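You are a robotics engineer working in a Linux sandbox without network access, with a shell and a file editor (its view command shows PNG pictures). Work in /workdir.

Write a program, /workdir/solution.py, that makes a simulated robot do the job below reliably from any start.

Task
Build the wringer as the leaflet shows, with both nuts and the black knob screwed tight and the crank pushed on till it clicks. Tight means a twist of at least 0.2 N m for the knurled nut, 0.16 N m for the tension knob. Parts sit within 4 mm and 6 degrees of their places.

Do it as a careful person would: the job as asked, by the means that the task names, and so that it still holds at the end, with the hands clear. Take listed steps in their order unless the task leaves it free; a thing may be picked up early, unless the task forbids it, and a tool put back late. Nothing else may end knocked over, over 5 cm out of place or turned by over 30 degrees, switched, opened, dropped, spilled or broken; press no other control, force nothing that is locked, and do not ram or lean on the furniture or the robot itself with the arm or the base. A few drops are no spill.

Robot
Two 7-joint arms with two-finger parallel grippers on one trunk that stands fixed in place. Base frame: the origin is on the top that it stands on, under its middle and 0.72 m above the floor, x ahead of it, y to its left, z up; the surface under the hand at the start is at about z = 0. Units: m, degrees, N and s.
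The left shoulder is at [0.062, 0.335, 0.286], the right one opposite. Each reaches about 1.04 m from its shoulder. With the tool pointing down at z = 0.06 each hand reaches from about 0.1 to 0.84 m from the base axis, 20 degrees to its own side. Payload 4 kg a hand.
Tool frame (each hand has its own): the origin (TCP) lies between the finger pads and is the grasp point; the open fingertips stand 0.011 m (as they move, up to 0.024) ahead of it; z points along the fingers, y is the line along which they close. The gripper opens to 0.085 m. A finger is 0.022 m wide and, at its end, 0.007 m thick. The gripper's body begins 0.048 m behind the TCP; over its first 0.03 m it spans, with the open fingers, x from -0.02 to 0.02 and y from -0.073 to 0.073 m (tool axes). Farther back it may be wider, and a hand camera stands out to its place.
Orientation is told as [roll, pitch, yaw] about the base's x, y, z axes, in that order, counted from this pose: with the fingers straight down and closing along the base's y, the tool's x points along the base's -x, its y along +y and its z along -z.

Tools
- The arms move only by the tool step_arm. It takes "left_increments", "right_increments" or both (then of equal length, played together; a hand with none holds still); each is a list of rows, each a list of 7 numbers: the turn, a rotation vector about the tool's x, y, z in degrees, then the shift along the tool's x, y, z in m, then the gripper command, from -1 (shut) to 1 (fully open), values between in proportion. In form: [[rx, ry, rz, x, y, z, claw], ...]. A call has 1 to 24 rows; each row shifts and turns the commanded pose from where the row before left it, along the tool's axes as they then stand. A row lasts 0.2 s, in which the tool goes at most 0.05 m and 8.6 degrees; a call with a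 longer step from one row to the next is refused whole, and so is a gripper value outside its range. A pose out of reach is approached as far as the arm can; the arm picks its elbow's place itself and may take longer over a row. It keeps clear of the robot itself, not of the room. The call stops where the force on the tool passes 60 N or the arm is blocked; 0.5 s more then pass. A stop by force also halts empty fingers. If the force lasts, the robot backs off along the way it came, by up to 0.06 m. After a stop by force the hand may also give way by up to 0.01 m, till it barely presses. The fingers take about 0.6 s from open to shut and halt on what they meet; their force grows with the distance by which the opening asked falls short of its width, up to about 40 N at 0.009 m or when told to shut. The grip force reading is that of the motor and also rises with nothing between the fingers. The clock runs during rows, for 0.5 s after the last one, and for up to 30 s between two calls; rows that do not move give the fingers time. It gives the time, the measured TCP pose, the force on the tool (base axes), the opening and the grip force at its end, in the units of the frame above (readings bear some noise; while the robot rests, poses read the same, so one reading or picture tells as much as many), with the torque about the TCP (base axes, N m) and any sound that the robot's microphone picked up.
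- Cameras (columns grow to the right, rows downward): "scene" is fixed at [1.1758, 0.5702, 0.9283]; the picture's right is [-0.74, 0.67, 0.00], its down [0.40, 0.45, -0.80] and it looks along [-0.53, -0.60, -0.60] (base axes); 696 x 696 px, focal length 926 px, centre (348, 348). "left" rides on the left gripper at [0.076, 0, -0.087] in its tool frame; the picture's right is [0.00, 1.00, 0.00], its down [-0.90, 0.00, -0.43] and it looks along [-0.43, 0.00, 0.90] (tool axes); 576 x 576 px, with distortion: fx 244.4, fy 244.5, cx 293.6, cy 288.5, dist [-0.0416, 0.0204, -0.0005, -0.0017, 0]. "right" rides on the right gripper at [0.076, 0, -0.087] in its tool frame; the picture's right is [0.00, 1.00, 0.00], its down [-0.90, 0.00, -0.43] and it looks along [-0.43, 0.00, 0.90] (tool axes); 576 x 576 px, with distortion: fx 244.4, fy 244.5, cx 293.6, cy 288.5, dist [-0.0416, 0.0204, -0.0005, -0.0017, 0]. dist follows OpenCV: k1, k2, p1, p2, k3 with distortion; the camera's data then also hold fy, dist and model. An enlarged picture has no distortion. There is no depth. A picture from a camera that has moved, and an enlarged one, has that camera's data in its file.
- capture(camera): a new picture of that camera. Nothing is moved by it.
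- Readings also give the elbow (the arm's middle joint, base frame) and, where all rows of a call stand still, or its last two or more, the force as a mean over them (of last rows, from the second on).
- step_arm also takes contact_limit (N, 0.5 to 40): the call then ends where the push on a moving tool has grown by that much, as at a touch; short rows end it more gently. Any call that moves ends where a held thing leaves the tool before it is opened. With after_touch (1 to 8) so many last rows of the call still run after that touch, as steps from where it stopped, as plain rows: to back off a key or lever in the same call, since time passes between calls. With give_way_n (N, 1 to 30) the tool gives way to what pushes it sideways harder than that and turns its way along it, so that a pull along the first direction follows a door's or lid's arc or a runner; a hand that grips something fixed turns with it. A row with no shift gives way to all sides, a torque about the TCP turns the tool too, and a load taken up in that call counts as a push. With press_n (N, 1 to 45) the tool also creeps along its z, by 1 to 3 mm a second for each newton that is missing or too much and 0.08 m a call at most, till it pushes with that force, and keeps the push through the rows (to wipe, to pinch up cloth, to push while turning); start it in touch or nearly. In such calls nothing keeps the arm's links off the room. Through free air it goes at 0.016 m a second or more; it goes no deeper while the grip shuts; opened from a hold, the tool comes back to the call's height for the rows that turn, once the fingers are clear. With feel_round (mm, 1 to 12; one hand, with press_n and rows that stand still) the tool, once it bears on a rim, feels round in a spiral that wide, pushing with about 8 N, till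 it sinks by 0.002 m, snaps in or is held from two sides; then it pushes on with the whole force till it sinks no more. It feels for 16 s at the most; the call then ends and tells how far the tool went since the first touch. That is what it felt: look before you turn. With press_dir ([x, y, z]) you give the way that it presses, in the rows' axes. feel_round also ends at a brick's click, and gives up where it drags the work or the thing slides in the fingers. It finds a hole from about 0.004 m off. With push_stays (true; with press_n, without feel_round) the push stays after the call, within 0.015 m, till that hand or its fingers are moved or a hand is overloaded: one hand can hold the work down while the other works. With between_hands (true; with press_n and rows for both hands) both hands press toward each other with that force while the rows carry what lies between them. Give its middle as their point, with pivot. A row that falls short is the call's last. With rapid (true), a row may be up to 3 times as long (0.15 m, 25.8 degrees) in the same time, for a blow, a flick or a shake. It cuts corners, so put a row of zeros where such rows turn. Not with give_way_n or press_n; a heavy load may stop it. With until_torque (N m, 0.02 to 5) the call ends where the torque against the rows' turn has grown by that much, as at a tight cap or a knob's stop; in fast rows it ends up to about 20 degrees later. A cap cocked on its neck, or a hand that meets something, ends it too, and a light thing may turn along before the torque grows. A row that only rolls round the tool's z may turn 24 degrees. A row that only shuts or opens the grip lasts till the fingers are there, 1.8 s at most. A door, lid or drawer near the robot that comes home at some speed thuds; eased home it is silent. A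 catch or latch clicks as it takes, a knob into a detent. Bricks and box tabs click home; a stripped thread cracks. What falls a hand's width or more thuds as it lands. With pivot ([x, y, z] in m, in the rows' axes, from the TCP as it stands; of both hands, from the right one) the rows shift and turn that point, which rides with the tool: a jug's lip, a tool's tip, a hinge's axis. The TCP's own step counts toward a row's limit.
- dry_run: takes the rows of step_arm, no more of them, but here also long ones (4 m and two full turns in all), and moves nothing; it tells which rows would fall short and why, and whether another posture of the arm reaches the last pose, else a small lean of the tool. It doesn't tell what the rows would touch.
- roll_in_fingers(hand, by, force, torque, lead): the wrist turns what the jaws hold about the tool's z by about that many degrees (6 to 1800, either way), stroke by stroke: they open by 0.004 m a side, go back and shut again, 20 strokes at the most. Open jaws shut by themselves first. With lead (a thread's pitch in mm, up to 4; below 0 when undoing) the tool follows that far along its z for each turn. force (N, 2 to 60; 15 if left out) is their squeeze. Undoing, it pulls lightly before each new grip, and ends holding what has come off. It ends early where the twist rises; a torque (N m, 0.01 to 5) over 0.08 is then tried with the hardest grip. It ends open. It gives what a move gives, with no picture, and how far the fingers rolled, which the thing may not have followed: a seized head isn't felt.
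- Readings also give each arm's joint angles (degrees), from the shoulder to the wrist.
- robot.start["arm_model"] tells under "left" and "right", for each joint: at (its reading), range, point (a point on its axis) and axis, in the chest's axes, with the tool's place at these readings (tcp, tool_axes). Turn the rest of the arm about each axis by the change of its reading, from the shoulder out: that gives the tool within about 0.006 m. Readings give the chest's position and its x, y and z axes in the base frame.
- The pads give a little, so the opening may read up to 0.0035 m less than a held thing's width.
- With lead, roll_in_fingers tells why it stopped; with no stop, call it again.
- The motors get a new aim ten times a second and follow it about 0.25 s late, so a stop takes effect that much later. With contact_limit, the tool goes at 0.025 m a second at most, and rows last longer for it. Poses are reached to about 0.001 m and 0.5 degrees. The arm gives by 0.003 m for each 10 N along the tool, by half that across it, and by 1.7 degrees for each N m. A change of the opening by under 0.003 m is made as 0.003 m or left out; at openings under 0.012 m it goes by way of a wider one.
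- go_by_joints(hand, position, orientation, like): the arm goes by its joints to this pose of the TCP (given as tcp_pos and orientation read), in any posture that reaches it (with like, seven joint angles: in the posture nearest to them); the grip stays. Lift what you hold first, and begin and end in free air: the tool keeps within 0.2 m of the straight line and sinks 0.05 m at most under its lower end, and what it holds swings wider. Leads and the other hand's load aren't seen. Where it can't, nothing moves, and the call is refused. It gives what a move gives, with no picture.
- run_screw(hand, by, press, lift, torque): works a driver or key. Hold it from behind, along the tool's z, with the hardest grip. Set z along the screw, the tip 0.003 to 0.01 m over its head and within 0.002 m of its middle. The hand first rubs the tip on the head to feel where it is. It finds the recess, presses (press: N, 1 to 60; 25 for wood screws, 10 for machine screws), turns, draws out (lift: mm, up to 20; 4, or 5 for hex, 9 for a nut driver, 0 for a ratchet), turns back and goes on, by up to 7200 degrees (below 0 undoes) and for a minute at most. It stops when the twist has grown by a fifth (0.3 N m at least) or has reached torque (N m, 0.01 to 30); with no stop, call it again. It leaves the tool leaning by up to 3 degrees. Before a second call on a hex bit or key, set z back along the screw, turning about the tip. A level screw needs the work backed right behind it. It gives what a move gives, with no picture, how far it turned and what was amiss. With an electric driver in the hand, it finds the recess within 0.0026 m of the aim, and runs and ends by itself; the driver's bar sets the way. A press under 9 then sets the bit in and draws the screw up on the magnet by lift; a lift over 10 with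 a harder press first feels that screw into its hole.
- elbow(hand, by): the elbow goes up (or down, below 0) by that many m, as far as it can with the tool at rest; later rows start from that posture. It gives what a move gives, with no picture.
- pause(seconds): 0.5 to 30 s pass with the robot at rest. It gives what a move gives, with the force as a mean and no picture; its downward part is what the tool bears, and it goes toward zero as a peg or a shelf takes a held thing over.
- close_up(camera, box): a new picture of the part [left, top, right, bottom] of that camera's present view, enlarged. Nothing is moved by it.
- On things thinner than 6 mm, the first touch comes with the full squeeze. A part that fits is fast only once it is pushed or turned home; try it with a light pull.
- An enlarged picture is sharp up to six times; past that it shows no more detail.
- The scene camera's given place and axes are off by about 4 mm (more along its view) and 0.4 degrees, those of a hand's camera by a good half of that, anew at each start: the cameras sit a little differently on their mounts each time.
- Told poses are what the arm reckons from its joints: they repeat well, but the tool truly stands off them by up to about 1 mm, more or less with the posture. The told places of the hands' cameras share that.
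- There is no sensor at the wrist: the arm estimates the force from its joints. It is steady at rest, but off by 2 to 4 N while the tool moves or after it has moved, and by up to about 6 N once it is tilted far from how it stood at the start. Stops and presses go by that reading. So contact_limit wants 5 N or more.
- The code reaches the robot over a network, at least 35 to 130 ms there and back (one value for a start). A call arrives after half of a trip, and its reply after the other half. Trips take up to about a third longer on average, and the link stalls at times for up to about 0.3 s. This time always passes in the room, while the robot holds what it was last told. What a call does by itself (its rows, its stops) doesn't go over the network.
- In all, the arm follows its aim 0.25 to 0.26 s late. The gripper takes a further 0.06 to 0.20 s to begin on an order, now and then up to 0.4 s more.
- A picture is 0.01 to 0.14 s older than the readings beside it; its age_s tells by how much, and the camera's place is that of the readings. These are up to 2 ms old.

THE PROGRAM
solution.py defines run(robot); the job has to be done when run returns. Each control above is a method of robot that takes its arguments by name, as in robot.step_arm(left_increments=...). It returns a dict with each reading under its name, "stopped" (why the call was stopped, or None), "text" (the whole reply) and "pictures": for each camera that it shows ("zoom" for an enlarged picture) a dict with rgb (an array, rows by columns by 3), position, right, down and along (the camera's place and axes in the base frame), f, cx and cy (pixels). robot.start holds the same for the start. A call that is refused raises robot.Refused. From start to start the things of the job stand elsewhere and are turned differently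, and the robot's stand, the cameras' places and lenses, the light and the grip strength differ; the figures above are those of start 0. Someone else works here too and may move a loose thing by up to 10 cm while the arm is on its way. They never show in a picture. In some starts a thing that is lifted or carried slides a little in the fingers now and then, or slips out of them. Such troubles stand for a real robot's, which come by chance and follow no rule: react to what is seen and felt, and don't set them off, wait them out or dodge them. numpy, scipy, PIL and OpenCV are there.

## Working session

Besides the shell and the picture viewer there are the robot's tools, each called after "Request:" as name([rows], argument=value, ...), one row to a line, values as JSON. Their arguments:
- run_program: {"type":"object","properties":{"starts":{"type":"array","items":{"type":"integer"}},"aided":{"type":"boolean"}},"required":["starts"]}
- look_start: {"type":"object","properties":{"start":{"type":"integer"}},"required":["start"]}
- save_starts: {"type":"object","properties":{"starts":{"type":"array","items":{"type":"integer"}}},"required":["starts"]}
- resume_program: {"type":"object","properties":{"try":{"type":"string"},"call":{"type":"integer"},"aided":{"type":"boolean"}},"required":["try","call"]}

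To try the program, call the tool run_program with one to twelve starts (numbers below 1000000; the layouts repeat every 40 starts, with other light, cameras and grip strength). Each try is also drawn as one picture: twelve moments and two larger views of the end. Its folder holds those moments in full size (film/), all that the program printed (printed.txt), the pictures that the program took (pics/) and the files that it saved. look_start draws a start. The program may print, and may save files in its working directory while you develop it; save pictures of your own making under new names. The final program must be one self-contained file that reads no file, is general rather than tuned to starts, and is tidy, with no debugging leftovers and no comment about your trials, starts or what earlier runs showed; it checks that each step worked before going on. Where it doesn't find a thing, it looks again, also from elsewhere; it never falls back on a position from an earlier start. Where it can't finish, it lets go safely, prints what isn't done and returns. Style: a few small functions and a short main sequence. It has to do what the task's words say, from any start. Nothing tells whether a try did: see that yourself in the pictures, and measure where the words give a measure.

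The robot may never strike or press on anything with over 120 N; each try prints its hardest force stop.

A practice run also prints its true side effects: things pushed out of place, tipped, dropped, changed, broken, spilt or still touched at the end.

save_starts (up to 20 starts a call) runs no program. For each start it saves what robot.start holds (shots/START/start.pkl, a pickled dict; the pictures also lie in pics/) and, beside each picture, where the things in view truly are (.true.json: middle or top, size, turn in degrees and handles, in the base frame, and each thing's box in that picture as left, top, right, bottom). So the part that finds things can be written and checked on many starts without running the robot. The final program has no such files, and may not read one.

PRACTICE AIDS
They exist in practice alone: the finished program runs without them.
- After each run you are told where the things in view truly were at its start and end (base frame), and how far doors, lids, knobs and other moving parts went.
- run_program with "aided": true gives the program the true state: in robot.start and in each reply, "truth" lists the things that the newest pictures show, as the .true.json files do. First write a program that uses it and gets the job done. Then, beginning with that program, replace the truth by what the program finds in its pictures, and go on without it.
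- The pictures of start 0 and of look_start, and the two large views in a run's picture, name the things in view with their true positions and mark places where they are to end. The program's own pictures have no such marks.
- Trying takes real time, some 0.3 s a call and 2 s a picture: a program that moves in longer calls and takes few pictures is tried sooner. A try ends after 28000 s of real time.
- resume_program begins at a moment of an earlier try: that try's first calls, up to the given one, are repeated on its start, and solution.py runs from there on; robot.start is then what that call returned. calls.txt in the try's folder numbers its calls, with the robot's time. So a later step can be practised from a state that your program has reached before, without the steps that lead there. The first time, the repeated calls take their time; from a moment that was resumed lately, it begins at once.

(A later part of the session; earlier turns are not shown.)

```bash
cd /workdir && sed -n 1290,1734p solution.py
```

```text
        if a < len(places):
            cost, choices[a, b] = way_to_take(kind, nodes[a], nodes[b], bodies, hand)
            return cost + nodes[b].cost
        goals, way, entry, most_lean, extra = ends[b]
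        cost, choices[a, b] = way_to_leave(goals, nodes[a], way, entry, most_lean, bodies, hand)
        return cost + extra

    costs = np.full((len(nodes), len(nodes)), np.inf)
    held, makeshift = slice(len(places), -1), slice(len(places) + len(step.grips), -1)
    for index, at in enumerate(places):
        costs[index, held] = hope(at @ np.array(kind.twins), MOST_LEAN) + [grip.cost for grip in grips]
    for index, (goals, _, _, most_lean, extra) in ends.items():
        costs[held, index] = hope(goals, most_lean) + extra
    costs[1:, makeshift] = costs[makeshift, -1] = np.inf
    cost, path = cheapest_path(costs, weigh)
    if not path:
        return Plan(cost)
    goal = ends[path[2]][0][choices[path[1], path[2]]]
    return Plan(cost, part, nodes[path[1]], *choices[0, path[1]], inverse(bench.frame) @ goal, len(path) == 3)

# ---------------------------------------------------------------- taking a part and bringing it to its place

IN_HAND = (1.5, 1, 3, 1, 5, 1)
TOUCH = 8
TRIES = 12


def around(shape, at, margin):
    return apply(at, box(*zip(shape.corners.min(0) - margin, shape.corners.max(0) + margin)))


def inspect(hand, bench, plan):
    """Look at a loose part from beside and from behind the planned grip and note how it lies; False if it has moved."""
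    part, behind, bodies = plan.part, plan.tool @ shift(z=-STAND_OFF), bench.obstacles()
    beside = max((behind @ shift(x, y, -35) for x, y in ((0, 60), (0, -60), (50, 0), (-50, 0))),
                 key=lambda tool: (hand.joints_for(tool) is not None, clearance(tool, plan.opening, bodies)))
    views, shape, others = [], part.kind.shape, bench.standing(part)
    for tool in (beside, behind):
        hand.travel(tool, bench.bodies())
        views.append(hand.look(around(shape, part.at, 14)))
    found = polished(part.kind, fit(shape, part.at, views, others), views, others)
    if found.share < SURE:
        spot = np.r_[apply(part.at, shape.middle)[:2], lowest(shape, part.at)]
        anew = bench.search(part.kind, views, spot, 60 + shape.radius, part)
        found = best([found, anew] if anew else [found])
    if found.share < LIKELY:
        bench.forget(part)
        raise Mishap(f"the {part.kind.name} is no longer where it was")
    moved = apply(found.at, shape.middle) - apply(part.at, shape.middle)
    part.at = found.at
    return np.linalg.norm(moved) < 10


def close_on(hand, tool, width, squeeze=np.inf):
    """Come down the tool's axis, feeling for anything in the way, and shut the fingers on a thing so wide."""
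    reached = hand.move(tool @ shift(z=-12), 10, contact_limit=TOUCH)
    reached = reached and hand.follow([tool @ shift(z=-back) for back in (9, 6, 3, 0)], contact_limit=TOUCH)
    if reached or hand.is_near(tool, 3, 3):
        hand.grip(width - squeeze)
        if abs(hand.opening - width) < min(5.5, squeeze - 1.5):
            return
        hand.grip(max(width, hand.opening) + 15)
    hand.move(hand.pose @ shift(z=-40), 20)
    raise Mishap("the fingers did not close on the part")


def step_aside(hand, bodies):
    """Move sideways if the hand or its load would brush against the bodies on the way up."""
    def room(aside):
        tools = [pose(aside + rise * Z) @ hand.pose for rise in range(0, 200, 15)]
        return min(min(clearance(tool, load.width, bodies), room_round(load.kind.shape, tool @ load.at, bodies)) for tool in tools)

    load, asides = hand.load, [0 * X] + [far * way[:3, 0] for far in (10, 20) for way in turns(Z, 8)]
    if room(asides[0]) < 8:
        aside = max(asides, key=lambda aside: min(room(aside), 12) - np.linalg.norm(aside) / 10)
        hand.move(pose(aside) @ hand.pose, 5, contact_limit=TOUCH)


def take(hand, bench, plan):
    behind = plan.tool @ shift(z=-STAND_OFF)
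    hand.command = plan.opening
    if hand.is_near(behind, 15, 12):
        hand.move(behind)
    else:
        hand.travel(behind, bench.bodies())
    close_on(hand, plan.tool, plan.grip.width, plan.part.kind.squeeze)
    bench.loose.remove(plan.part)
    lay = plan.part.at @ plan.twin
    held = inverse(hand.pose) @ lay
    hand.load = Part(plan.part.kind, shift(y=(inverse(plan.grip.at) - held)[1, 3]) @ held, plan.grip.width, lay)
    hand.move(shift(z=25) @ hand.pose, 9)
    if not plan.part.kind.is_long and (np.abs(apply(inverse(bench.frame), lay[:3, 3])) < (150, 230, 90)).all():
        step_aside(hand, bench.standing())


def track_frame(bench, views, others=()):
    """Follow the frame if it has shifted; a real jump has to be borne out by many edges."""
    shape = BRIDGED_FRAME if bench.is_bridged() else FRAME
    others = [*others] + [body for body in bench.standing() if body[0] not in (FRAME, BRIDGE)]
    found = fit(shape, level(bench.frame), views, others, (2, 2, 0.8, 0.05, 0.05, 0.5))
    if found.share < LIKELY:
        found = shaken(shape, found, views, others, (9, 9, 0.8, 0.05, 0.05, 3), np.eye(3))
    if found.share > LIKELY and (found.merit > 1 or close(found.at, bench.frame, 4, 2)):
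        bench.frame = found.at


def tip_offset(bench, step, goal, view, others):
    """How far across the way in the tip that a part goes onto stands from its seat."""
    name, tip, play = step.onto
    host = min((part for part in bench.fitted if part.kind.name == name), key=lambda part: np.linalg.norm((part.at - goal)[:3, 3]))
    found = fit(host.kind.shape, bench.frame @ host.at, [view], others + bench.standing(host), play)
    if found.share > LIKELY:
        host.at = inverse(bench.frame) @ found.at
    offset = apply(host.at, tip) - goal[:3, 3]
    return np.clip(offset - step.way * (offset @ step.way), -3, 3)


def sight(hand, bench, step, goal):
    """Look at the held part and the frame in one picture; returns the tool's pose with the part at its goal."""
    load, shape = hand.load, hand.load.kind.shape
    mouth = bench.frame @ pose(-step.way * step.entry) @ goal
    places = ((hand.pose @ load.at, 10), (mouth, 30), (bench.frame @ goal, 0))
    view = hand.look(np.vstack([around(shape, at, margin) for at, margin in places]))
    axes = view.tool[:3, :3]
    held = fit(shape, view.tool @ load.at, [view], [], IN_HAND, axes)
    slid = shaken(shape, held, [view], [], (1 if load.kind.is_long else 8, 1, 8, 1, 12, 1), axes)
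    held = slid if slid.share > SURE + 0.05 and slid.evidence > 1.17 * held.evidence else held
    if held.share > LIKELY:
        load.at = inverse(view.tool) @ held.at
    others = [(shape, view.tool @ load.at)]
    track_frame(bench, [view], others)
    if step.onto:
        goal = pose(tip_offset(bench, step, goal, view, others)) @ goal
    return bench.frame @ goal @ inverse(load.at)


def aim(hand, bench, step, goal, back):
    """Sight the held part on its goal, once more if that takes a real move; returns the tool's pose at the goal."""
    seated = sight(hand, bench, step, goal)
    if hand.is_near(back @ seated, 7, 5):
        return seated
    if np.isinf(strain([seated, back @ seated], hand) + crowding([(seated, hand.load.width)], bench.obstacles())):
        raise Mishap(f"the {step.kind.name} has slid too far in the fingers")
    hand.move(back @ seated, 10, contact_limit=TOUCH)
    return sight(hand, bench, step, goal)


def slide_in(hand, seated, way, entry):
    """Bring the held part along its way till it touches; returns how far short of its seat that leaves it."""
    def short():
        return (seated - hand.pose)[:3, 3] @ way

    def push(limit):
        hand.follow([pose(-way * rise) @ seated for rise in np.arange(short() - 2, -5, -3)], contact_limit=limit)

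    if hand.move(pose(-way * (entry + 6)) @ seated, 8, contact_limit=TOUCH):
        push(TOUCH)
    if entry and 3 < short() < entry + 5:
        hand.follow([hand.pose] * 4, press_n=12, feel_round=3, press_dir=(way @ hand.pose[:3, :3]).tolist())
        if 3 < short():
            push(TOUCH + 4)
    return short()


def deliver(hand, bench, step, goal):
    """Carry the held part to a goal (the frame's own frame) and let it go there; returns where that was."""
    way = bench.frame[:3, :3] @ step.way
    back = pose(-way * (step.entry + HOVER))
    hand.travel(back @ bench.frame @ goal @ inverse(hand.load.at), bench.bodies())
    for allowed in (3, 4, 5, 6):
        seated = aim(hand, bench, step, goal, back)
        if -7 < slide_in(hand, seated, way, step.entry) < (min(step.entry * 0.6, allowed) if step.entry else 3 * allowed):
            break
        hand.move(back @ seated, 10)
    else:
        raise Mishap(f"the {step.kind.name} would not go in")
    load, hand.load = hand.load, None
    at = hand.pose @ load.at
    hand.grip(load.width + RELEASE)
    hand.move(hand.pose @ shift(z=-40), 10, contact_limit=15)
    hand.move(shift(z=max(25, step.entry)) @ hand.pose)
    return at


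def set_down(hand, bench, goal):
    kind = hand.load.kind
    bench.loose.append(Part(kind, deliver(hand, bench, Step(kind, [goal], 0, []), goal)))


def put_aside(hand, bench):
    """Lay the held part on a free spot, or a long one back where it lay; a little above it if the fingers are in the way."""
    load, grip = hand.load, Grip(inverse(hand.load.at), hand.load.width, 0)
    choices = [lying_places(bench, load, ups, hand) for ups in (load.kind.ups, [(hand.pose @ load.at)[2, :3], -load.at[2, :3]])]
    choices.insert(0 if load.kind.is_long else 2, [load.taken_from])
    for rise, places in itertools.product((0, 5, 10, 20), choices):
        rests = [shift(z=rise) @ at for at in places]
        _, index = way_to_leave(rests, grip, -Z, 0, MOST_LEAN, bench.obstacles(), hand)
        if index is not None:
            return set_down(hand, bench, inverse(bench.frame) @ rests[index])
    raise Mishap(f"there is no room to lay the {load.kind.name} down")


def seen_near(hand, bench, kind, seats, slack, without=None):
    """Look for a part at any of these seats, from more places if in doubt; returns its fit and how far off it lies."""
    def judge(views):
        others, results = bench.standing(without), []
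        for seat in bench.frame @ np.array(seats):
            found = fit(shape, seat, views, others, (2, 2, 2, 3, 3, 3))
            found = shaken(shape, found, views, others) if len(views) > 1 else found
            moved = apply(found.at, shape.corners) - apply(seat, shape.corners)
            results.append((found, max(np.abs(moved[:, 2]).max(), np.linalg.norm(moved.mean(0)))))
        return max(results, key=lambda result: result[0].merit)

    shape, spot = kind.shape, apply(bench.frame @ seats[0], kind.shape.middle)
    found, off = judge([hand.look(around(shape, bench.frame @ seats[0], 25))])
    if found.share < SURE or off > slack:
        views = two_views(hand, bench, spot, 430, shape.radius + 40, (-90, 90))
        track_frame(bench, views)
        found, off = judge(views)
    return found, off


def seen_stuck(hand, bench, step, seat):
    """The best fit of a part that has stuck on its way in: level, or a long one with either end down."""
    shape, others = step.kind.shape, bench.standing()
    starts = [bench.frame @ pose(-step.way * rise) @ seat @ turn(X, slope * rise) for rise in range(9, int(step.entry) + 18, 9)
              for slope in ((0, 0.43, -0.43) if step.kind.is_long and rise < 60 else (0,))]
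    spot = apply(starts[len(starts) // 2], shape.middle)
    views = two_views(hand, bench, spot, 470, shape.radius + 50, (-90, 90))
    fits = sorted((fit(shape, start, views, others) for start in starts), key=lambda found: -found.merit)
    return best(shaken(shape, found, views, others) for found in fits[:3])


def is_seated(hand, bench, step, seat, left_at):
    """Whether a part that left the fingers at this pose now sits in its seat; if not, it is noted as loose or missing."""
    bench.last_seen[step.kind] = apply(left_at, step.kind.shape.middle)
    from_seat = inverse(bench.frame @ seat) @ left_at
    if np.linalg.norm(from_seat[:2, 3]) > 30:
        return False
    seat = seat @ heading(from_seat) if step.pitch else seat
    found, off = seen_near(hand, bench, step.kind, [seat], step.slack)
    if found.share > LIKELY and off < step.slack:
        bench.fitted.append(Part(step.kind, seat))
        return True
    if found.share < SURE:
        found = best([found, seen_stuck(hand, bench, step, seat)])
    if found.share > LIKELY and found.weight > 9:
        bench.loose.append(Part(step.kind, found.at))
    raise Mishap(f"the {step.kind.name} is not in its seat")


def choose(hand, bench, step, seat, parts):
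    plan = min((plan_step(bench, step, seat, part, hand) for part in parts), key=lambda plan: plan.cost)
    if plan.cost == np.inf:
        plan = plan_step(bench, step, seat, parts[0], hand, makeshift_grips(bench, parts[0], hand))
    if plan.cost == np.inf:
        bench.forget(parts[0])
        raise Mishap(f"there is no way to grip the {step.kind.name}")
    return plan


def bring(hand, bench, step, seat):
    """Take a part of the step's kind to its seat, or to a better place to start from; True if it is seated."""
    if step.kind in bench.missing():
        hand.command = FULLY_OPEN
        look_for(hand, bench, step.kind)
    plan = choose(hand, bench, step, seat, [part for part in bench.loose if part.kind is step.kind])
    hand.command = min(plan.opening + 15, FULLY_OPEN)
    if not inspect(hand, bench, plan):
        return False
    plan = choose(hand, bench, step, seat, [plan.part])
    take(hand, bench, plan)
    if plan.seats:
        return is_seated(hand, bench, step, seat, deliver(hand, bench, step, plan.goal))
    set_down(hand, bench, plan.goal)
    return False


def fit_part(hand, bench, step, seat, tries=TRIES):
    for _ in range(tries):
        with one_try():
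            if hand.lost:
                left_at, hand.load, hand.lost = hand.pose @ hand.load.at, None, False
                if is_seated(hand, bench, step, seat, left_at):
                    return
            if hand.load:
                put_aside(hand, bench)
                track_frame(bench, two_views(hand, bench, bench.frame[:3, 3] + 100 * Z, 430, 200))
            if bring(hand, bench, step, seat):
                return
    raise Mishap(f"the {step.kind.name} could not be fitted")


def stow_knob(hand, bench):
    """Stand the knob in its holder if it lies where it could roll off the table; False if that has to wait for room."""
    knob = next((part for part in bench.loose if part.kind is STOW.kind), None)
    if knob is None or not 30 < angle(knob.at[:3, 2], Z) < 150:
        return True
    if plan_step(bench, STOW, STOW.seats[0], knob, hand).cost > 30:
        return False
    with suppress(Mishap):
        fit_part(hand, bench, STOW, STOW.seats[0], tries=5)
        bench.loose.append(Part(STOW.kind, bench.frame @ bench.fitted.pop().at))
    return True


# ---------------------------------------------------------------- tightening, and the crank's click

THREAD_TURNS, TIGHT = 6, 0.32


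def grip_fitted(hand, bench, part, grips, twins):
    """Shut the fingers on a fitted part with the easiest of the grips."""
    at, bodies = bench.frame @ part.at, bench.obstacles(part)
    options = [(*way_to_take(replace(part.kind, twins=twins), at, grip, bodies, hand), grip) for grip in grips]
    _, choice, grip = min(options, key=lambda option: option[0] + option[2].cost)
    if choice is None:
        raise Mishap(f"the {part.kind.name} is out of reach")
    tool, hand.command = at @ choice[0] @ grip.at, choice[1]
    hand.travel(tool @ shift(z=-45), bench.bodies())
    close_on(hand, tool, grip.width)
    return grip


def wind(hand, bench, step, part):
    """Turn a threaded part till the twist has twice in a row risen to tight; False if it doesn't."""
    grip = grip_fitted(hand, bench, part, [grip for grip in step.grips if lean(grip.at) < 1], part.kind.twins)
    tight = 0
    for _ in range(7):
        stopped = hand.call("roll_in_fingers", hand=hand.name, by=1800, lead=step.pitch, torque=TIGHT)
        tight = tight + 1 if "torque asked for" in (stopped or "") else 0
        if tight == 2:
            break
    hand.grip(grip.width + 15)
    hand.move(shift(z=50) @ hand.pose)
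    return tight == 2


def screw_down(hand, bench, step):
    """Turn the part that was fitted last till it is tight and seen to be home."""
    part = bench.fitted[-1]
    homes = [shift(z=-THREAD_TURNS * step.pitch) @ part.at @ turn(Z, spin) for spin in range(0, 60, 12)]
    for _ in range(3):
        tight = False
        with one_try():
            tight = wind(hand, bench, step, part)
        with one_try():
            found, off = seen_near(hand, bench, part.kind, homes, 3, part)
            if found.share > LIKELY:
                seen = inverse(bench.frame) @ found.at
                part.at = shift(*part.at[:2, 3], seen[2, 3]) @ heading(seen)
            if tight and off < 3:
                return
    raise Mishap(f"the {part.kind.name} did not come tight")


def poke(hand, bench, part, point, way):
    """The easiest pose in which the shut fingertips touch a point of a part, to push it along a way."""
    options, bodies = [], bench.obstacles(part)
    for tilt, aside, roll in itertools.product(range(25, 76, 10), (0, -20, 20), range(0, 360, 90)):
        axes = turn(Z, aside) @ turn(np.cross(-Z, way), tilt) @ turn(Z, roll) @ DOWN
        pads = apply(axes, np.vstack(fingers(0).pieces[:2]))
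        tool = pose(point - pads[pads @ way > (pads @ way).max() - 1.5].mean(0)) @ axes
        if np.isfinite(strain([tool, pose(-30 * way) @ tool, shift(z=200) @ tool], hand)):
            options.append((abs(tilt - 55) / 15 + abs(aside) / 15 + (hand.joints_for(tool)[6] / 130) ** 4, tool))
    _, tool = cheapest(options, lambda tool: crowding([(tool, 0), (pose(-30 * way) @ tool, 0)], bodies))
    if tool is None:
        raise Mishap(f"the {part.kind.name} is out of reach")
    return tool


def push_crank(left, right, bench):
    """Hold the wringer by its bridge with one hand and push the crank with the other, harder and harder till it clicks."""
    crank, bridge = bench.fitted[-1], next(part for part in bench.fitted if part.kind.name == "bridge")
    way = -bench.frame[:3, 1]
    tool = poke(left, bench, crank, apply(bench.frame @ crank.at, (0, 25.6, 0)), way)
    grip_fitted(right, bench, bridge, pinches((0, -65, 7), X, 60, 7, NEAR_UPRIGHT), [np.eye(4)])
    try:
        left.command = 0
        left.travel(pose(-30 * way) @ tool, bench.bodies())
        left.move(pose(5 * way) @ tool, 5, contact_limit=TOUCH)
        for force in (15, 25, 35, 45):
            if not left.clicked:
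                left.follow([left.pose] * 8, press_n=force, press_dir=(way @ left.pose[:3, :3]).tolist())
        if not left.clicked:
            left.move(pose(16 * way) @ tool, 1)
        left.move(pose(-30 * way) @ tool, 10)
    finally:
        right.grip(FULLY_OPEN)
        right.move(right.pose @ shift(z=-60), 15)


def click_crank(left, right, bench):
    for _ in range(3):
        if not (left.clicked or right.clicked):
            with one_try():
                push_crank(left, right, bench)
    if not (left.clicked or right.clicked):
        raise Mishap("the crank did not click")


# ---------------------------------------------------------------- the job

def make_room(left, right):
    for hand in (left, right):
        hand.move(shift(z=max(0, ALOFT - hand.pose[2, 3])) @ hand.pose)
    left.swing_to(PARKED["left"])


def assemble(left, right, bench, todo):
    stowed = False
    while todo:
        stowed = stowed or stow_knob(right, bench)
        step, seat = todo[0]
        right.clicked = False
        fit_part(right, bench, step, seat)
        if step.pitch:
            screw_down(right, bench, step)
        if step.kind.name == "crank":
            click_crank(left, right, bench)
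        todo.pop(0)


def withdraw(hand, bench):
    """Lay down whatever is still held, and take the hand out of the way."""
    for _ in range(3):
        if hand.load and not hand.lost:
            with one_try():
                put_aside(hand, bench)
    with suppress(Mishap):
        hand.load = None
        hand.park(bench.bodies())


def run(robot):
    left, right, bench = Hand(robot, "left"), Hand(robot, "right"), Bench()
    todo = [(step, seat) for step in LEAFLET for seat in step.seats]
    try:
        make_room(left, right)
        take_stock(right, bench)
        assemble(left, right, bench, todo)
    except Mishap as mishap:
        print(f"Stopped: {mishap}. Not done: {', '.join(step.kind.name for step, _ in todo)}.")
    for hand in (left, right):
        withdraw(hand, bench)
```

```bash
cd /workdir && grep -n -i "open(\|pickle\|truth\|imwrite\|\.save\|print(\|time\.sleep\|trial\|debug\|TODO" solution.py
```

```text
821:        print(f"Trying again: {mishap}.")
1699:def assemble(left, right, bench, todo):
1701:    while todo:
1703:        step, seat = todo[0]
1710:        todo.pop(0)
1726:    todo = [(step, seat) for step in LEAFLET for seat in step.seats]
1730:        assemble(left, right, bench, todo)
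1732:        print(f"Stopped: {mishap}. Not done: {', '.join(step.kind.name for step, _ in todo)}.")
```

```bash
cd /workdir; cp -r src src_bak9
```

```text
(no output)
```

Request:
run_program(starts=[77001,77005,77009,77013,77017,77021,77025,77029,77033,77037])

```text
start 77001: the program ran to its end; ended at 1489 s after 532 calls; force stops 0; side effects: none; picture: runs/040_start77001/film.png
truly, at the start (base frame, m): drip pan middle [0.335, 0.105, 0.021], turned 180.0 degrees; drive roller middle [0.441, -0.271, 0.03], turned 180.0 degrees; pressure roller middle [0.514, -0.28, 0.03], turned 180.0 degrees; bearing fork middle [0.269, -0.089, 0.039], turned -70.0 degrees; pressure block middle [0.396, -0.078, 0.032], turned -143.0 degrees; rubber buffer middle [0.543, -0.105, 0.017], turned -126.0 degrees; bearing fork middle [0.3, -0.029, 0.039], turned 7.0 degrees; pressure block middle [0.378, -0.006, 0.032], turned -120.0 degrees; rubber buffer middle [0.478, -0.03, 0.017], turned 63.0 degrees; pressure bar middle [0.385, -0.495, 0.021], turned 180.0 degrees; bridge plate middle [0.385, -0.665, 0.024], turned 180.0 degrees; feed board middle [0.385, -0.573, 0.021], turned 180.0 degrees; knurled nut middle [0.556, 0.027, 0.009], turned -6.0 degrees; knurled nut middle [0.553, 0.095, 0.011], turned 161.0 degrees; tension knob middle [0.491, 0.047, 0.027], turned 143.0 degrees; crank middle [0.261, 0.006, 0.049], turned -180.0 degrees
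truly, at the end (base frame, m): drip pan middle [0.301, -0.28, 0.037], turned -90.0 degrees; drive roller middle [0.3, -0.273, 0.094], turned 180.0 degrees; pressure roller middle [0.299, -0.282, 0.135], turned 180.0 degrees; bearing fork middle [0.3, -0.406, 0.109], turned -90.0 degrees; pressure block middle [0.301, -0.156, 0.164], turned -90.0 degrees; rubber buffer middle [0.301, -0.156, 0.171], turned -144.0 degrees; bearing fork middle [0.3, -0.156, 0.109], turned 90.0 degrees; pressure block middle [0.301, -0.406, 0.164], turned -90.0 degrees; rubber buffer middle [0.3, -0.406, 0.171], turned 36.0 degrees; pressure bar middle [0.302, -0.282, 0.183], turned 90.0 degrees; bridge plate middle [0.301, -0.281, 0.206], turned 90.0 degrees; feed board middle [0.362, -0.281, 0.105], turned -90.0 degrees; knurled nut middle [0.323, -0.405, 0.22], turned -31.0 degrees; knurled nut middle [0.277, -0.155, 0.22], turned -131.0 degrees; tension knob middle [0.301, -0.281, 0.212], turned 166.0 degrees; crank middle [0.3, -0.1, 0.065], turned -178.0 degrees

start 77005: the program ran to its end; ended at 1364 s after 504 calls; force stops 0; side effects: none; picture: runs/040_start77005/film.png
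truly, at the start (base frame, m): drip pan middle [0.435, 0.105, 0.021], turned -180.0 degrees; drive roller middle [0.541, -0.271, 0.03], turned 180.0 degrees; pressure roller middle [0.614, -0.28, 0.03], turned 180.0 degrees; bearing fork middle [0.62, -0.007, 0.039], turned -57.0 degrees; pressure block middle [0.408, -0.025, 0.032], turned -107.0 degrees; rubber buffer middle [0.477, -0.017, 0.017], turned -43.0 degrees; bearing fork middle [0.44, -0.103, 0.039], turned -83.0 degrees; pressure block middle [0.53, -0.015, 0.032], turned 90.0 degrees; rubber buffer middle [0.622, -0.084, 0.017], turned 64.0 degrees; pressure bar middle [0.485, -0.495, 0.021], turned 180.0 degrees; bridge plate middle [0.485, -0.665, 0.024], turned -180.0 degrees; feed board middle [0.485, -0.573, 0.021], turned 180.0 degrees; knurled nut middle [0.461, 0.044, 0.017], turned -52.0 degrees; knurled nut middle [0.66, 0.061, 0.008], turned -18.0 degrees; tension knob middle [0.621, 0.146, 0.027], turned 165.0 degrees; crank middle [0.361, 0.006, 0.049], turned -180.0 degrees
truly, at the end (base frame, m): drip pan middle [0.4, -0.281, 0.037], turned 90.0 degrees; drive roller middle [0.401, -0.273, 0.094], turned 180.0 degrees; pressure roller middle [0.4, -0.281, 0.135], turned 0.0 degrees; bearing fork middle [0.4, -0.406, 0.109], turned -90.0 degrees; pressure block middle [0.401, -0.155, 0.164], turned -90.0 degrees; rubber buffer middle [0.4, -0.406, 0.171], turned -81.0 degrees; bearing fork middle [0.401, -0.155, 0.109], turned -90.0 degrees; pressure block middle [0.4, -0.406, 0.164], turned 90.0 degrees; rubber buffer middle [0.402, -0.155, 0.171], turned 36.0 degrees; pressure bar middle [0.401, -0.281, 0.183], turned 90.0 degrees; bridge plate middle [0.401, -0.281, 0.206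], turned 90.0 degrees; feed board middle [0.462, -0.28, 0.105], turned -90.0 degrees; knurled nut middle [0.423, -0.405, 0.22], turned -139.0 degrees; knurled nut middle [0.377, -0.155, 0.22], turned -15.0 degrees; tension knob middle [0.401, -0.281, 0.212], turned 166.0 degrees; crank middle [0.402, -0.1, 0.065], turned -2.0 degrees

start 77009: the program ran to its end; ended at 1406 s after 531 calls; force stops 0; side effects: none; picture: runs/040_start77009/film.png
truly, at the start (base frame, m): drip pan middle [0.351, 0.161, 0.019], turned 6.0 degrees; drive roller middle [0.441, -0.271, 0.03], turned 180.0 degrees; pressure roller middle [0.514, -0.28, 0.03], turned 180.0 degrees; bearing fork middle [0.361, -0.099, 0.039], turned -95.0 degrees; pressure block middle [0.43, -0.07, 0.032], turned 90.0 degrees; rubber buffer middle [0.533, -0.095, 0.017], turned 4.0 degrees; bearing fork middle [0.35, -0.005, 0.039], turned 90.0 degrees; pressure block middle [0.455, -0.026, 0.032], turned -77.0 degrees; rubber buffer middle [0.529, -0.05, 0.017], turned -177.0 degrees; pressure bar middle [0.385, -0.495, 0.021], turned 180.0 degrees; bridge plate middle [0.386, -0.706, 0.021], turned 4.0 degrees; feed board middle [0.385, -0.573, 0.021], turned 180.0 degrees; knurled nut middle [0.33, 0.064, 0.017], turned 137.0 degrees; knurled nut middle [0.517, 0.079, 0.017], turned -174.0 degrees; tension knob middle [0.485, 0.128, 0.027], turned -94.0 degrees; crank middle [0.261, 0.006, 0.049], turned -180.0 degrees
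truly, at the end (base frame, m): drip pan middle [0.301, -0.28, 0.037], turned 90.0 degrees; drive roller middle [0.301, -0.273, 0.094], turned 180.0 degrees; pressure roller middle [0.3, -0.281, 0.135], turned 180.0 degrees; bearing fork middle [0.301, -0.156, 0.109], turned -90.0 degrees; pressure block middle [0.301, -0.155, 0.164], turned 90.0 degrees; rubber buffer middle [0.301, -0.156, 0.171], turned -36.0 degrees; bearing fork middle [0.3, -0.406, 0.109], turned 90.0 degrees; pressure block middle [0.301, -0.405, 0.164], turned -90.0 degrees; rubber buffer middle [0.301, -0.406, 0.171], turned -144.0 degrees; pressure bar middle [0.302, -0.281, 0.183], turned 90.0 degrees; bridge plate middle [0.301, -0.28, 0.206], turned 90.0 degrees; feed board middle [0.362, -0.281, 0.105], turned -90.0 degrees; knurled nut middle [0.323, -0.406, 0.22], turned 42.0 degrees; knurled nut middle [0.277, -0.156, 0.22], turned 167.0 degrees; tension knob middle [0.301, -0.28, 0.212], turned 164.0 degrees; crank middle [0.302, -0.1, 0.065], turned 0.0 degrees
Trying again: the fingers did not close on the part.
Trying again: the buffer is no longer where it was.

start 77013: the program ran to its end; ended at 1521 s after 562 calls; force stops 0; side effects: none; picture: runs/040_start77013/film.png
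truly, at the start (base frame, m): drip pan middle [0.471, 0.157, 0.02], turned -76.0 degrees; drive roller middle [0.541, -0.271, 0.03], turned 180.0 degrees; pressure roller middle [0.614, -0.28, 0.03], turned 180.0 degrees; bearing fork middle [0.356, -0.073, 0.039], turned -125.0 degrees; pressure block middle [0.566, -0.083, 0.032], turned 172.0 degrees; rubber buffer middle [0.446, -0.102, 0.017], turned -82.0 degrees; bearing fork middle [0.439, -0.037, 0.039], turned -167.0 degrees; pressure block middle [0.639, -0.1, 0.032], turned 52.0 degrees; rubber buffer middle [0.497, -0.094, 0.017], turned 155.0 degrees; pressure bar middle [0.485, -0.495, 0.021], turned 180.0 degrees; bridge plate middle [0.476, -0.709, 0.02], turned -19.0 degrees; feed board middle [0.485, -0.573, 0.021], turned 180.0 degrees; knurled nut middle [0.642, 0.162, 0.009], turned 139.0 degrees; knurled nut middle [0.572, 0.159, 0.009], turned 114.0 degrees; tension knob middle [0.589, 0.089, 0.027], turned 178.0 degrees; crank middle [0.361, 0.006, 0.049], turned -180.0 degrees
truly, at the end (base frame, m): drip pan middle [0.399, -0.28, 0.037], turned 90.0 degrees; drive roller middle [0.4, -0.273, 0.094], turned 180.0 degrees; pressure roller middle [0.399, -0.282, 0.135], turned 180.0 degrees; bearing fork middle [0.4, -0.156, 0.109], turned -90.0 degrees; pressure block middle [0.4, -0.406, 0.164], turned 90.0 degrees; rubber buffer middle [0.401, -0.156, 0.171], turned -136.0 degrees; bearing fork middle [0.399, -0.406, 0.109], turned 90.0 degrees; pressure block middle [0.4, -0.156, 0.164], turned 90.0 degrees; rubber buffer middle [0.401, -0.406, 0.171], turned 128.0 degrees; pressure bar middle [0.401, -0.281, 0.183], turned 90.0 degrees; bridge plate middle [0.4, -0.28, 0.206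], turned -90.0 degrees; feed board middle [0.461, -0.281, 0.105], turned -90.0 degrees; knurled nut middle [0.377, -0.155, 0.22], turned 49.0 degrees; knurled nut middle [0.423, -0.405, 0.22], turned 10.0 degrees; tension knob middle [0.4, -0.28, 0.212], turned -74.0 degrees; crank middle [0.401, -0.1, 0.065], turned -177.0 degrees
Trying again: the knob is no longer where it was.
Trying again: the fork slipped out.

start 77017: the program ran to its end; ended at 1409 s after 525 calls; force stops 0; side effects: none; picture: runs/040_start77017/film.png
truly, at the start (base frame, m): drip pan middle [0.286, 0.011, 0.021], turned -2.0 degrees; drive roller middle [0.491, -0.371, 0.03], turned 180.0 degrees; pressure roller middle [0.564, -0.38, 0.03], turned 180.0 degrees; bearing fork middle [0.409, -0.151, 0.039], turned 116.0 degrees; pressure block middle [0.469, -0.176, 0.032], turned -124.0 degrees; rubber buffer middle [0.555, -0.19, 0.017], turned -175.0 degrees; bearing fork middle [0.482, -0.109, 0.039], turned -18.0 degrees; pressure block middle [0.539, -0.133, 0.032], turned 179.0 degrees; rubber buffer middle [0.606, -0.149, 0.012], turned -101.0 degrees; pressure bar middle [0.435, -0.595, 0.021], turned 180.0 degrees; bridge plate middle [0.407, -0.766, 0.024], turned -10.0 degrees; feed board middle [0.435, -0.673, 0.021], turned 180.0 degrees; knurled nut middle [0.539, -0.058, 0.017], turned 180.0 degrees; knurled nut middle [0.603, -0.078, 0.011], turned -138.0 degrees; tension knob middle [0.504, 0.012, 0.027], turned 33.0 degrees; crank middle [0.311, -0.094, 0.049], turned -180.0 degrees
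truly, at the end (base frame, m): drip pan middle [0.351, -0.38, 0.037], turned -90.0 degrees; drive roller middle [0.351, -0.373, 0.094], turned 0.0 degrees; pressure roller middle [0.35, -0.381, 0.135], turned 180.0 degrees; bearing fork middle [0.35, -0.506, 0.109], turned 90.0 degrees; pressure block middle [0.35, -0.506, 0.164], turned -90.0 degrees; rubber buffer middle [0.351, -0.506, 0.171], turned 172.0 degrees; bearing fork middle [0.35, -0.256, 0.109], turned -90.0 degrees; pressure block middle [0.35, -0.256, 0.164], turned 90.0 degrees; rubber buffer middle [0.351, -0.255, 0.171], turned -109.0 degrees; pressure bar middle [0.351, -0.382, 0.183], turned 90.0 degrees; bridge plate middle [0.35, -0.381, 0.206], turned -90.0 degrees; feed board middle [0.411, -0.38, 0.105], turned 90.0 degrees; knurled nut middle [0.373, -0.505, 0.22], turned 134.0 degrees; knurled nut middle [0.327, -0.255, 0.22], turned -107.0 degrees; tension knob middle [0.35, -0.381, 0.212], turned 17.0 degrees; crank middle [0.351, -0.2, 0.065], turned -1.0 degrees

start 77021: the program ran to its end; ended at 1391 s after 497 calls; force stops 0; side effects: none; picture: runs/040_start77021/film.png
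truly, at the start (base frame, m): drip pan middle [0.42, 0.047, 0.021], turned -36.0 degrees; drive roller middle [0.541, -0.371, 0.03], turned 180.0 degrees; pressure roller middle [0.614, -0.38, 0.03], turned 180.0 degrees; bearing fork middle [0.38, -0.184, 0.039], turned 22.0 degrees; pressure block middle [0.53, -0.17, 0.032], turned 90.0 degrees; rubber buffer middle [0.47, -0.187, 0.017], turned -53.0 degrees; bearing fork middle [0.409, -0.124, 0.039], turned -149.0 degrees; pressure block middle [0.53, -0.115, 0.032], turned 90.0 degrees; rubber buffer middle [0.602, -0.21, 0.017], turned -91.0 degrees; pressure bar middle [0.485, -0.595, 0.021], turned 180.0 degrees; bridge plate middle [0.53, -0.824, 0.021], turned 39.0 degrees; feed board middle [0.485, -0.673, 0.021], turned 180.0 degrees; knurled nut middle [0.551, 0.036, 0.017], turned 43.0 degrees; knurled nut middle [0.655, -0.013, 0.011], turned 0.0 degrees; tension knob middle [0.553, -0.055, 0.036], turned 90.0 degrees; crank middle [0.361, -0.094, 0.049], turned -180.0 degrees
truly, at the end (base frame, m): drip pan middle [0.401, -0.381, 0.037], turned -90.0 degrees; drive roller middle [0.401, -0.373, 0.094], turned 180.0 degrees; pressure roller middle [0.401, -0.382, 0.135], turned 180.0 degrees; bearing fork middle [0.401, -0.256, 0.109], turned -90.0 degrees; pressure block middle [0.4, -0.506, 0.164], turned 90.0 degrees; rubber buffer middle [0.399, -0.256, 0.171], turned -79.0 degrees; bearing fork middle [0.4, -0.506, 0.109], turned 90.0 degrees; pressure block middle [0.4, -0.256, 0.164], turned 90.0 degrees; rubber buffer middle [0.399, -0.506, 0.171], turned -108.0 degrees; bridge plate middle [0.4, -0.38, 0.206], turned -90.0 degrees; feed board middle [0.462, -0.381, 0.105], turned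 90.0 degrees; knurled nut middle [0.423, -0.505, 0.22], turned -40.0 degrees; knurled nut middle [0.377, -0.255, 0.22], turned -79.0 degrees; tension knob middle [0.4, -0.38, 0.212], turned 53.0 degrees; crank middle [0.402, -0.2, 0.065], turned -2.0 degrees; wringer frame middle [0.413, -0.38, 0.117], turned 90.0 degrees
Trying again: the fork slipped out.

start 77025: the program ran to its end; ended at 1467 s after 525 calls; force stops 0; side effects: none; picture: runs/040_start77025/film.png
truly, at the start (base frame, m): drip pan middle [0.435, 0.105, 0.021], turned 180.0 degrees; drive roller middle [0.541, -0.271, 0.03], turned 180.0 degrees; pressure roller middle [0.614, -0.28, 0.03], turned 180.0 degrees; bearing fork middle [0.45, -0.065, 0.039], turned 90.0 degrees; pressure block middle [0.56, -0.087, 0.032], turned -70.0 degrees; rubber buffer middle [0.663, -0.066, 0.011], turned -84.0 degrees; bearing fork middle [0.365, -0.096, 0.039], turned -109.0 degrees; pressure block middle [0.507, -0.014, 0.032], turned -83.0 degrees; rubber buffer middle [0.402, -0.027, 0.017], turned 42.0 degrees; pressure bar middle [0.485, -0.495, 0.021], turned 180.0 degrees; bridge plate middle [0.485, -0.665, 0.024], turned 180.0 degrees; feed board middle [0.485, -0.573, 0.021], turned 180.0 degrees; knurled nut middle [0.511, 0.161, 0.009], turned 178.0 degrees; knurled nut middle [0.636, 0.143, 0.017], turned 1.0 degrees; tension knob middle [0.586, 0.011, 0.027], turned 80.0 degrees; crank middle [0.361, 0.006, 0.049], turned -180.0 degrees
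truly, at the end (base frame, m): drip pan middle [0.4, -0.28, 0.037], turned 90.0 degrees; drive roller middle [0.4, -0.273, 0.094], turned 180.0 degrees; pressure roller middle [0.401, -0.281, 0.135], turned 0.0 degrees; bearing fork middle [0.4, -0.406, 0.109], turned 90.0 degrees; pressure block middle [0.399, -0.406, 0.164], turned -90.0 degrees; rubber buffer middle [0.399, -0.156, 0.171], turned -116.0 degrees; bearing fork middle [0.4, -0.156, 0.109], turned 90.0 degrees; pressure block middle [0.399, -0.156, 0.164], turned -90.0 degrees; rubber buffer middle [0.398, -0.406, 0.171], turned 35.0 degrees; pressure bar middle [0.398, -0.281, 0.183], turned 90.0 degrees; bridge plate middle [0.4, -0.28, 0.206], turned 89.0 degrees; feed board middle [0.461, -0.28, 0.105], turned -90.0 degrees; knurled nut middle [0.377, -0.155, 0.22], turned 155.0 degrees; knurled nut middle [0.423, -0.405, 0.22], turned -41.0 degrees; tension knob middle [0.4, -0.28, 0.212], turned 165.0 degrees; crank middle [0.4, -0.1, 0.065], turned -178.0 degrees

start 77029: the program ran to its end; ended at 1509 s after 560 calls; force stops 0; side effects: none; picture: runs/040_start77029/film.png
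truly, at the start (base frame, m): drip pan middle [0.316, 0.113, 0.02], turned 79.0 degrees; drive roller middle [0.391, -0.321, 0.03], turned 180.0 degrees; pressure roller middle [0.464, -0.33, 0.03], turned 180.0 degrees; bearing fork middle [0.297, -0.134, 0.039], turned -114.0 degrees; pressure block middle [0.533, -0.138, 0.011], turned -27.0 degrees; rubber buffer middle [0.303, -0.078, 0.017], turned -95.0 degrees; bearing fork middle [0.386, -0.117, 0.039], turned -83.0 degrees; pressure block middle [0.38, -0.065, 0.032], turned 90.0 degrees; rubber buffer middle [0.466, -0.051, 0.017], turned -79.0 degrees; pressure bar middle [0.335, -0.545, 0.021], turned 180.0 degrees; bridge plate middle [0.335, -0.715, 0.024], turned 180.0 degrees; feed board middle [0.335, -0.623, 0.021], turned 180.0 degrees; knurled nut middle [0.438, 0.032, 0.017], turned 53.0 degrees; knurled nut middle [0.438, 0.097, 0.017], turned -14.0 degrees; tension knob middle [0.515, 0.099, 0.018], turned -60.0 degrees; crank middle [0.211, -0.044, 0.049], turned -180.0 degrees
truly, at the end (base frame, m): drip pan middle [0.251, -0.33, 0.037], turned -90.0 degrees; drive roller middle [0.25, -0.323, 0.094], turned 180.0 degrees; pressure roller middle [0.251, -0.332, 0.135], turned 180.0 degrees; bearing fork middle [0.25, -0.206, 0.109], turned 90.0 degrees; pressure block middle [0.25, -0.206, 0.164], turned 90.0 degrees; rubber buffer middle [0.249, -0.456, 0.171], turned -143.0 degrees; bearing fork middle [0.25, -0.456, 0.109], turned -90.0 degrees; pressure block middle [0.25, -0.456, 0.164], turned 90.0 degrees; rubber buffer middle [0.249, -0.206, 0.171], turned -114.0 degrees; pressure bar middle [0.249, -0.331, 0.183], turned 90.0 degrees; bridge plate middle [0.25, -0.33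, 0.206], turned 90.0 degrees; feed board middle [0.311, -0.329, 0.105], turned 90.0 degrees; knurled nut middle [0.273, -0.455, 0.22], turned -46.0 degrees; knurled nut middle [0.227, -0.205, 0.22], turned -50.0 degrees; tension knob middle [0.25, -0.33, 0.212], turned -29.0 degrees; crank middle [0.25, -0.15, 0.065], turned -77.0 degrees

start 77033: the program ran to its end; ended at 1365 s after 473 calls; force stops 0; side effects: none; picture: runs/040_start77033/film.png
truly, at the start (base frame, m): drip pan middle [0.309, 0.08, 0.021], turned 3.0 degrees; drive roller middle [0.491, -0.321, 0.03], turned 180.0 degrees; pressure roller middle [0.564, -0.33, 0.03], turned 180.0 degrees; bearing fork middle [0.308, -0.129, 0.039], turned 146.0 degrees; pressure block middle [0.48, -0.12, 0.032], turned 90.0 degrees; rubber buffer middle [0.605, -0.138, 0.012], turned -133.0 degrees; bearing fork middle [0.412, -0.12, 0.039], turned -57.0 degrees; pressure block middle [0.46, -0.06, 0.032], turned 86.0 degrees; rubber buffer middle [0.525, -0.082, 0.017], turned -51.0 degrees; pressure bar middle [0.435, -0.545, 0.021], turned 180.0 degrees; bridge plate middle [0.407, -0.736, 0.024], turned -178.0 degrees; feed board middle [0.435, -0.623, 0.021], turned 180.0 degrees; knurled nut middle [0.494, 0.061, 0.017], turned -27.0 degrees; knurled nut middle [0.396, 0.004, 0.017], turned 113.0 degrees; tension knob middle [0.503, -0.005, 0.036], turned 90.0 degrees; crank middle [0.311, -0.044, 0.049], turned -180.0 degrees
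truly, at the end (base frame, m): drip pan middle [0.351, -0.332, 0.037], turned -90.0 degrees; drive roller middle [0.35, -0.324, 0.094], turned 180.0 degrees; pressure roller middle [0.351, -0.33, 0.135], turned -180.0 degrees; bearing fork middle [0.351, -0.206, 0.109], turned 90.0 degrees; pressure block middle [0.35, -0.456, 0.164], turned 90.0 degrees; rubber buffer middle [0.349, -0.206, 0.171], turned -158.0 degrees; bearing fork middle [0.351, -0.457, 0.109], turned -90.0 degrees; pressure block middle [0.35, -0.206, 0.164], turned 90.0 degrees; rubber buffer middle [0.349, -0.456, 0.171], turned -74.0 degrees; pressure bar middle [0.349, -0.331, 0.183], turned 90.0 degrees; bridge plate middle [0.35, -0.331, 0.206], turned 90.0 degrees; feed board middle [0.412, -0.331, 0.105], turned 90.0 degrees; knurled nut middle [0.327, -0.206, 0.22], turned -61.0 degrees; knurled nut middle [0.373, -0.456, 0.22], turned 36.0 degrees; tension knob middle [0.35, -0.331, 0.212], turned 31.0 degrees; crank middle [0.35, -0.151, 0.065], turned -178.0 degrees

start 77037: the program ran to its end; ended at 1524 s after 638 calls; force stops 0; side effects: none; picture: runs/040_start77037/film.png
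truly, at the start (base frame, m): drip pan middle [0.335, 0.105, 0.021], turned 180.0 degrees; drive roller middle [0.441, -0.271, 0.03], turned 180.0 degrees; pressure roller middle [0.514, -0.28, 0.03], turned 180.0 degrees; bearing fork middle [0.516, -0.093, 0.039], turned 99.0 degrees; pressure block middle [0.426, -0.052, 0.032], turned 91.0 degrees; rubber buffer middle [0.556, -0.052, 0.012], turned -150.0 degrees; bearing fork middle [0.306, -0.018, 0.039], turned 31.0 degrees; pressure block middle [0.43, -0.015, 0.032], turned 90.0 degrees; rubber buffer middle [0.51, -0.037, 0.017], turned -66.0 degrees; pressure bar middle [0.385, -0.495, 0.021], turned 180.0 degrees; bridge plate middle [0.385, -0.665, 0.024], turned 180.0 degrees; feed board middle [0.385, -0.573, 0.021], turned 180.0 degrees; knurled nut middle [0.47, 0.106, 0.017], turned -135.0 degrees; knurled nut middle [0.542, 0.103, 0.017], turned -81.0 degrees; tension knob middle [0.364, 0.01, 0.026], turned -157.0 degrees; crank middle [0.261, 0.006, 0.049], turned -180.0 degrees
truly, at the end (base frame, m): drip pan middle [0.3, -0.279, 0.037], turned -90.0 degrees; drive roller middle [0.3, -0.273, 0.094], turned 180.0 degrees; pressure roller middle [0.299, -0.28, 0.135], turned 180.0 degrees; bearing fork middle [0.299, -0.406, 0.109], turned 90.0 degrees; pressure block middle [0.3, -0.406, 0.164], turned 90.0 degrees; rubber buffer middle [0.3, -0.155, 0.171], turned -172.0 degrees; bearing fork middle [0.3, -0.155, 0.109], turned 90.0 degrees; pressure block middle [0.3, -0.155, 0.164], turned 90.0 degrees; rubber buffer middle [0.299, -0.406, 0.171], turned -144.0 degrees; pressure bar middle [0.301, -0.28, 0.183], turned 90.0 degrees; bridge plate middle [0.3, -0.28, 0.206], turned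 90.0 degrees; feed board middle [0.361, -0.28, 0.105], turned -90.0 degrees; knurled nut middle [0.277, -0.155, 0.22], turned -141.0 degrees; knurled nut middle [0.323, -0.405, 0.22], turned -157.0 degrees; tension knob middle [0.3, -0.28, 0.212], turned 166.0 degrees; crank middle [0.301, -0.1, 0.065], turned -1.0 degrees
Trying again: the buffer slipped out.
Trying again: the nut slipped out.
Trying again: the feed board would not go in.
```

```bash
cd /workdir && ls runs/040_start77021/film; ls runs/040_start77021/pics | grep png | tail -14; grep -n "close_up\|capture" runs/040_start77021/calls.txt | tail -12
```

```text
00_0s.png
01_34s.png
02_103s.png
03_135s.png
04_176s.png
05_233s.png
06_332s.png
07_415s.png
08_516s.png
09_712s.png
10_1138s.png
11_1391s.png
498_zoom.png
499_zoom.png
500_zoom.png
501_zoom.png
504_zoom.png
506_zoom.png
514_zoom.png
515_zoom.png
516_zoom.png
517_zoom.png
523_zoom.png
524_zoom.png
525_zoom.png
526_zoom.png
453:453 1311.0 s close_up
454:454 1311.1 s close_up
457:457 1320.3 s close_up
459:459 1322.5 s close_up
466:466 1334.0 s close_up
467:467 1334.1 s close_up
468:468 1334.3 s close_up
469:469 1334.4 s close_up
475:475 1343.5 s close_up
476:476 1343.6 s close_up
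477:477 1343.8 s close_up
478:478 1344.0 s close_up
```

View /workdir/runs/040_start77021/film.png

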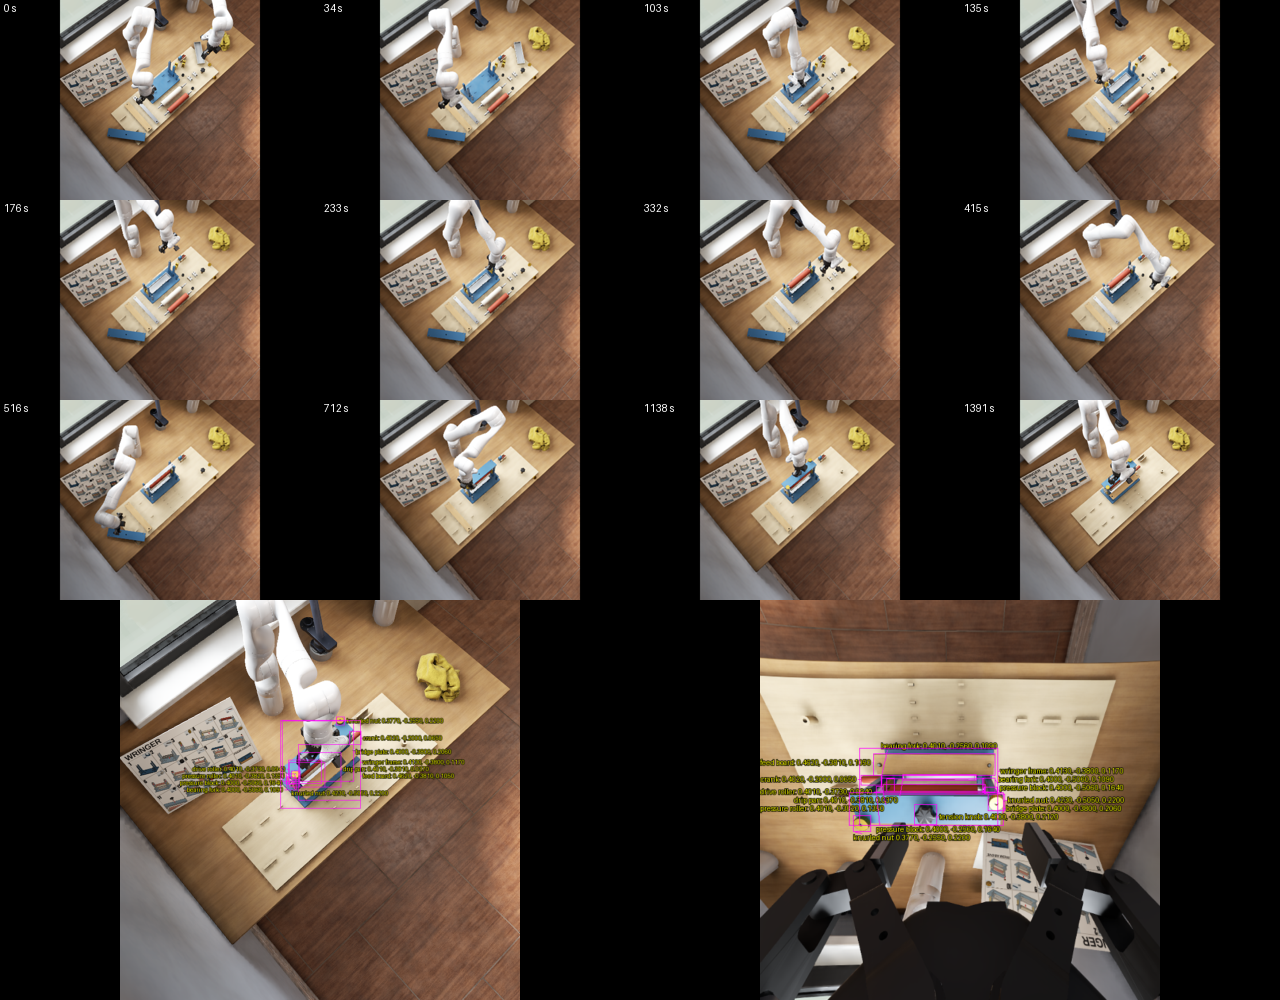

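```bash
cd /workdir && python3 -c "
from PIL import Image
import glob
fs=sorted(glob.glob('runs/040_start77021/pics/*_zoom.png'))[-24:]
S=Image.new('RGB',(6*300,4*300))
for i,f in enumerate(fs):
    S.paste(Image.open(f).convert('RGB').resize((300,300)),(i%6*300,i//6*300))
S.save('dev/check_77021.png'); print([f[-12:] for f in fs])
"
```

```text
['475_zoom.png', '476_zoom.png', '478_zoom.png', '479_zoom.png', '480_zoom.png', '481_zoom.png', '489_zoom.png', '490_zoom.png', '491_zoom.png', '492_zoom.png', '498_zoom.png', '499_zoom.png', '500_zoom.png', '501_zoom.png', '504_zoom.png', '506_zoom.png', '514_zoom.png', '515_zoom.png', '516_zoom.png', '517_zoom.png', '523_zoom.png', '524_zoom.png', '525_zoom.png', '526_zoom.png']
```

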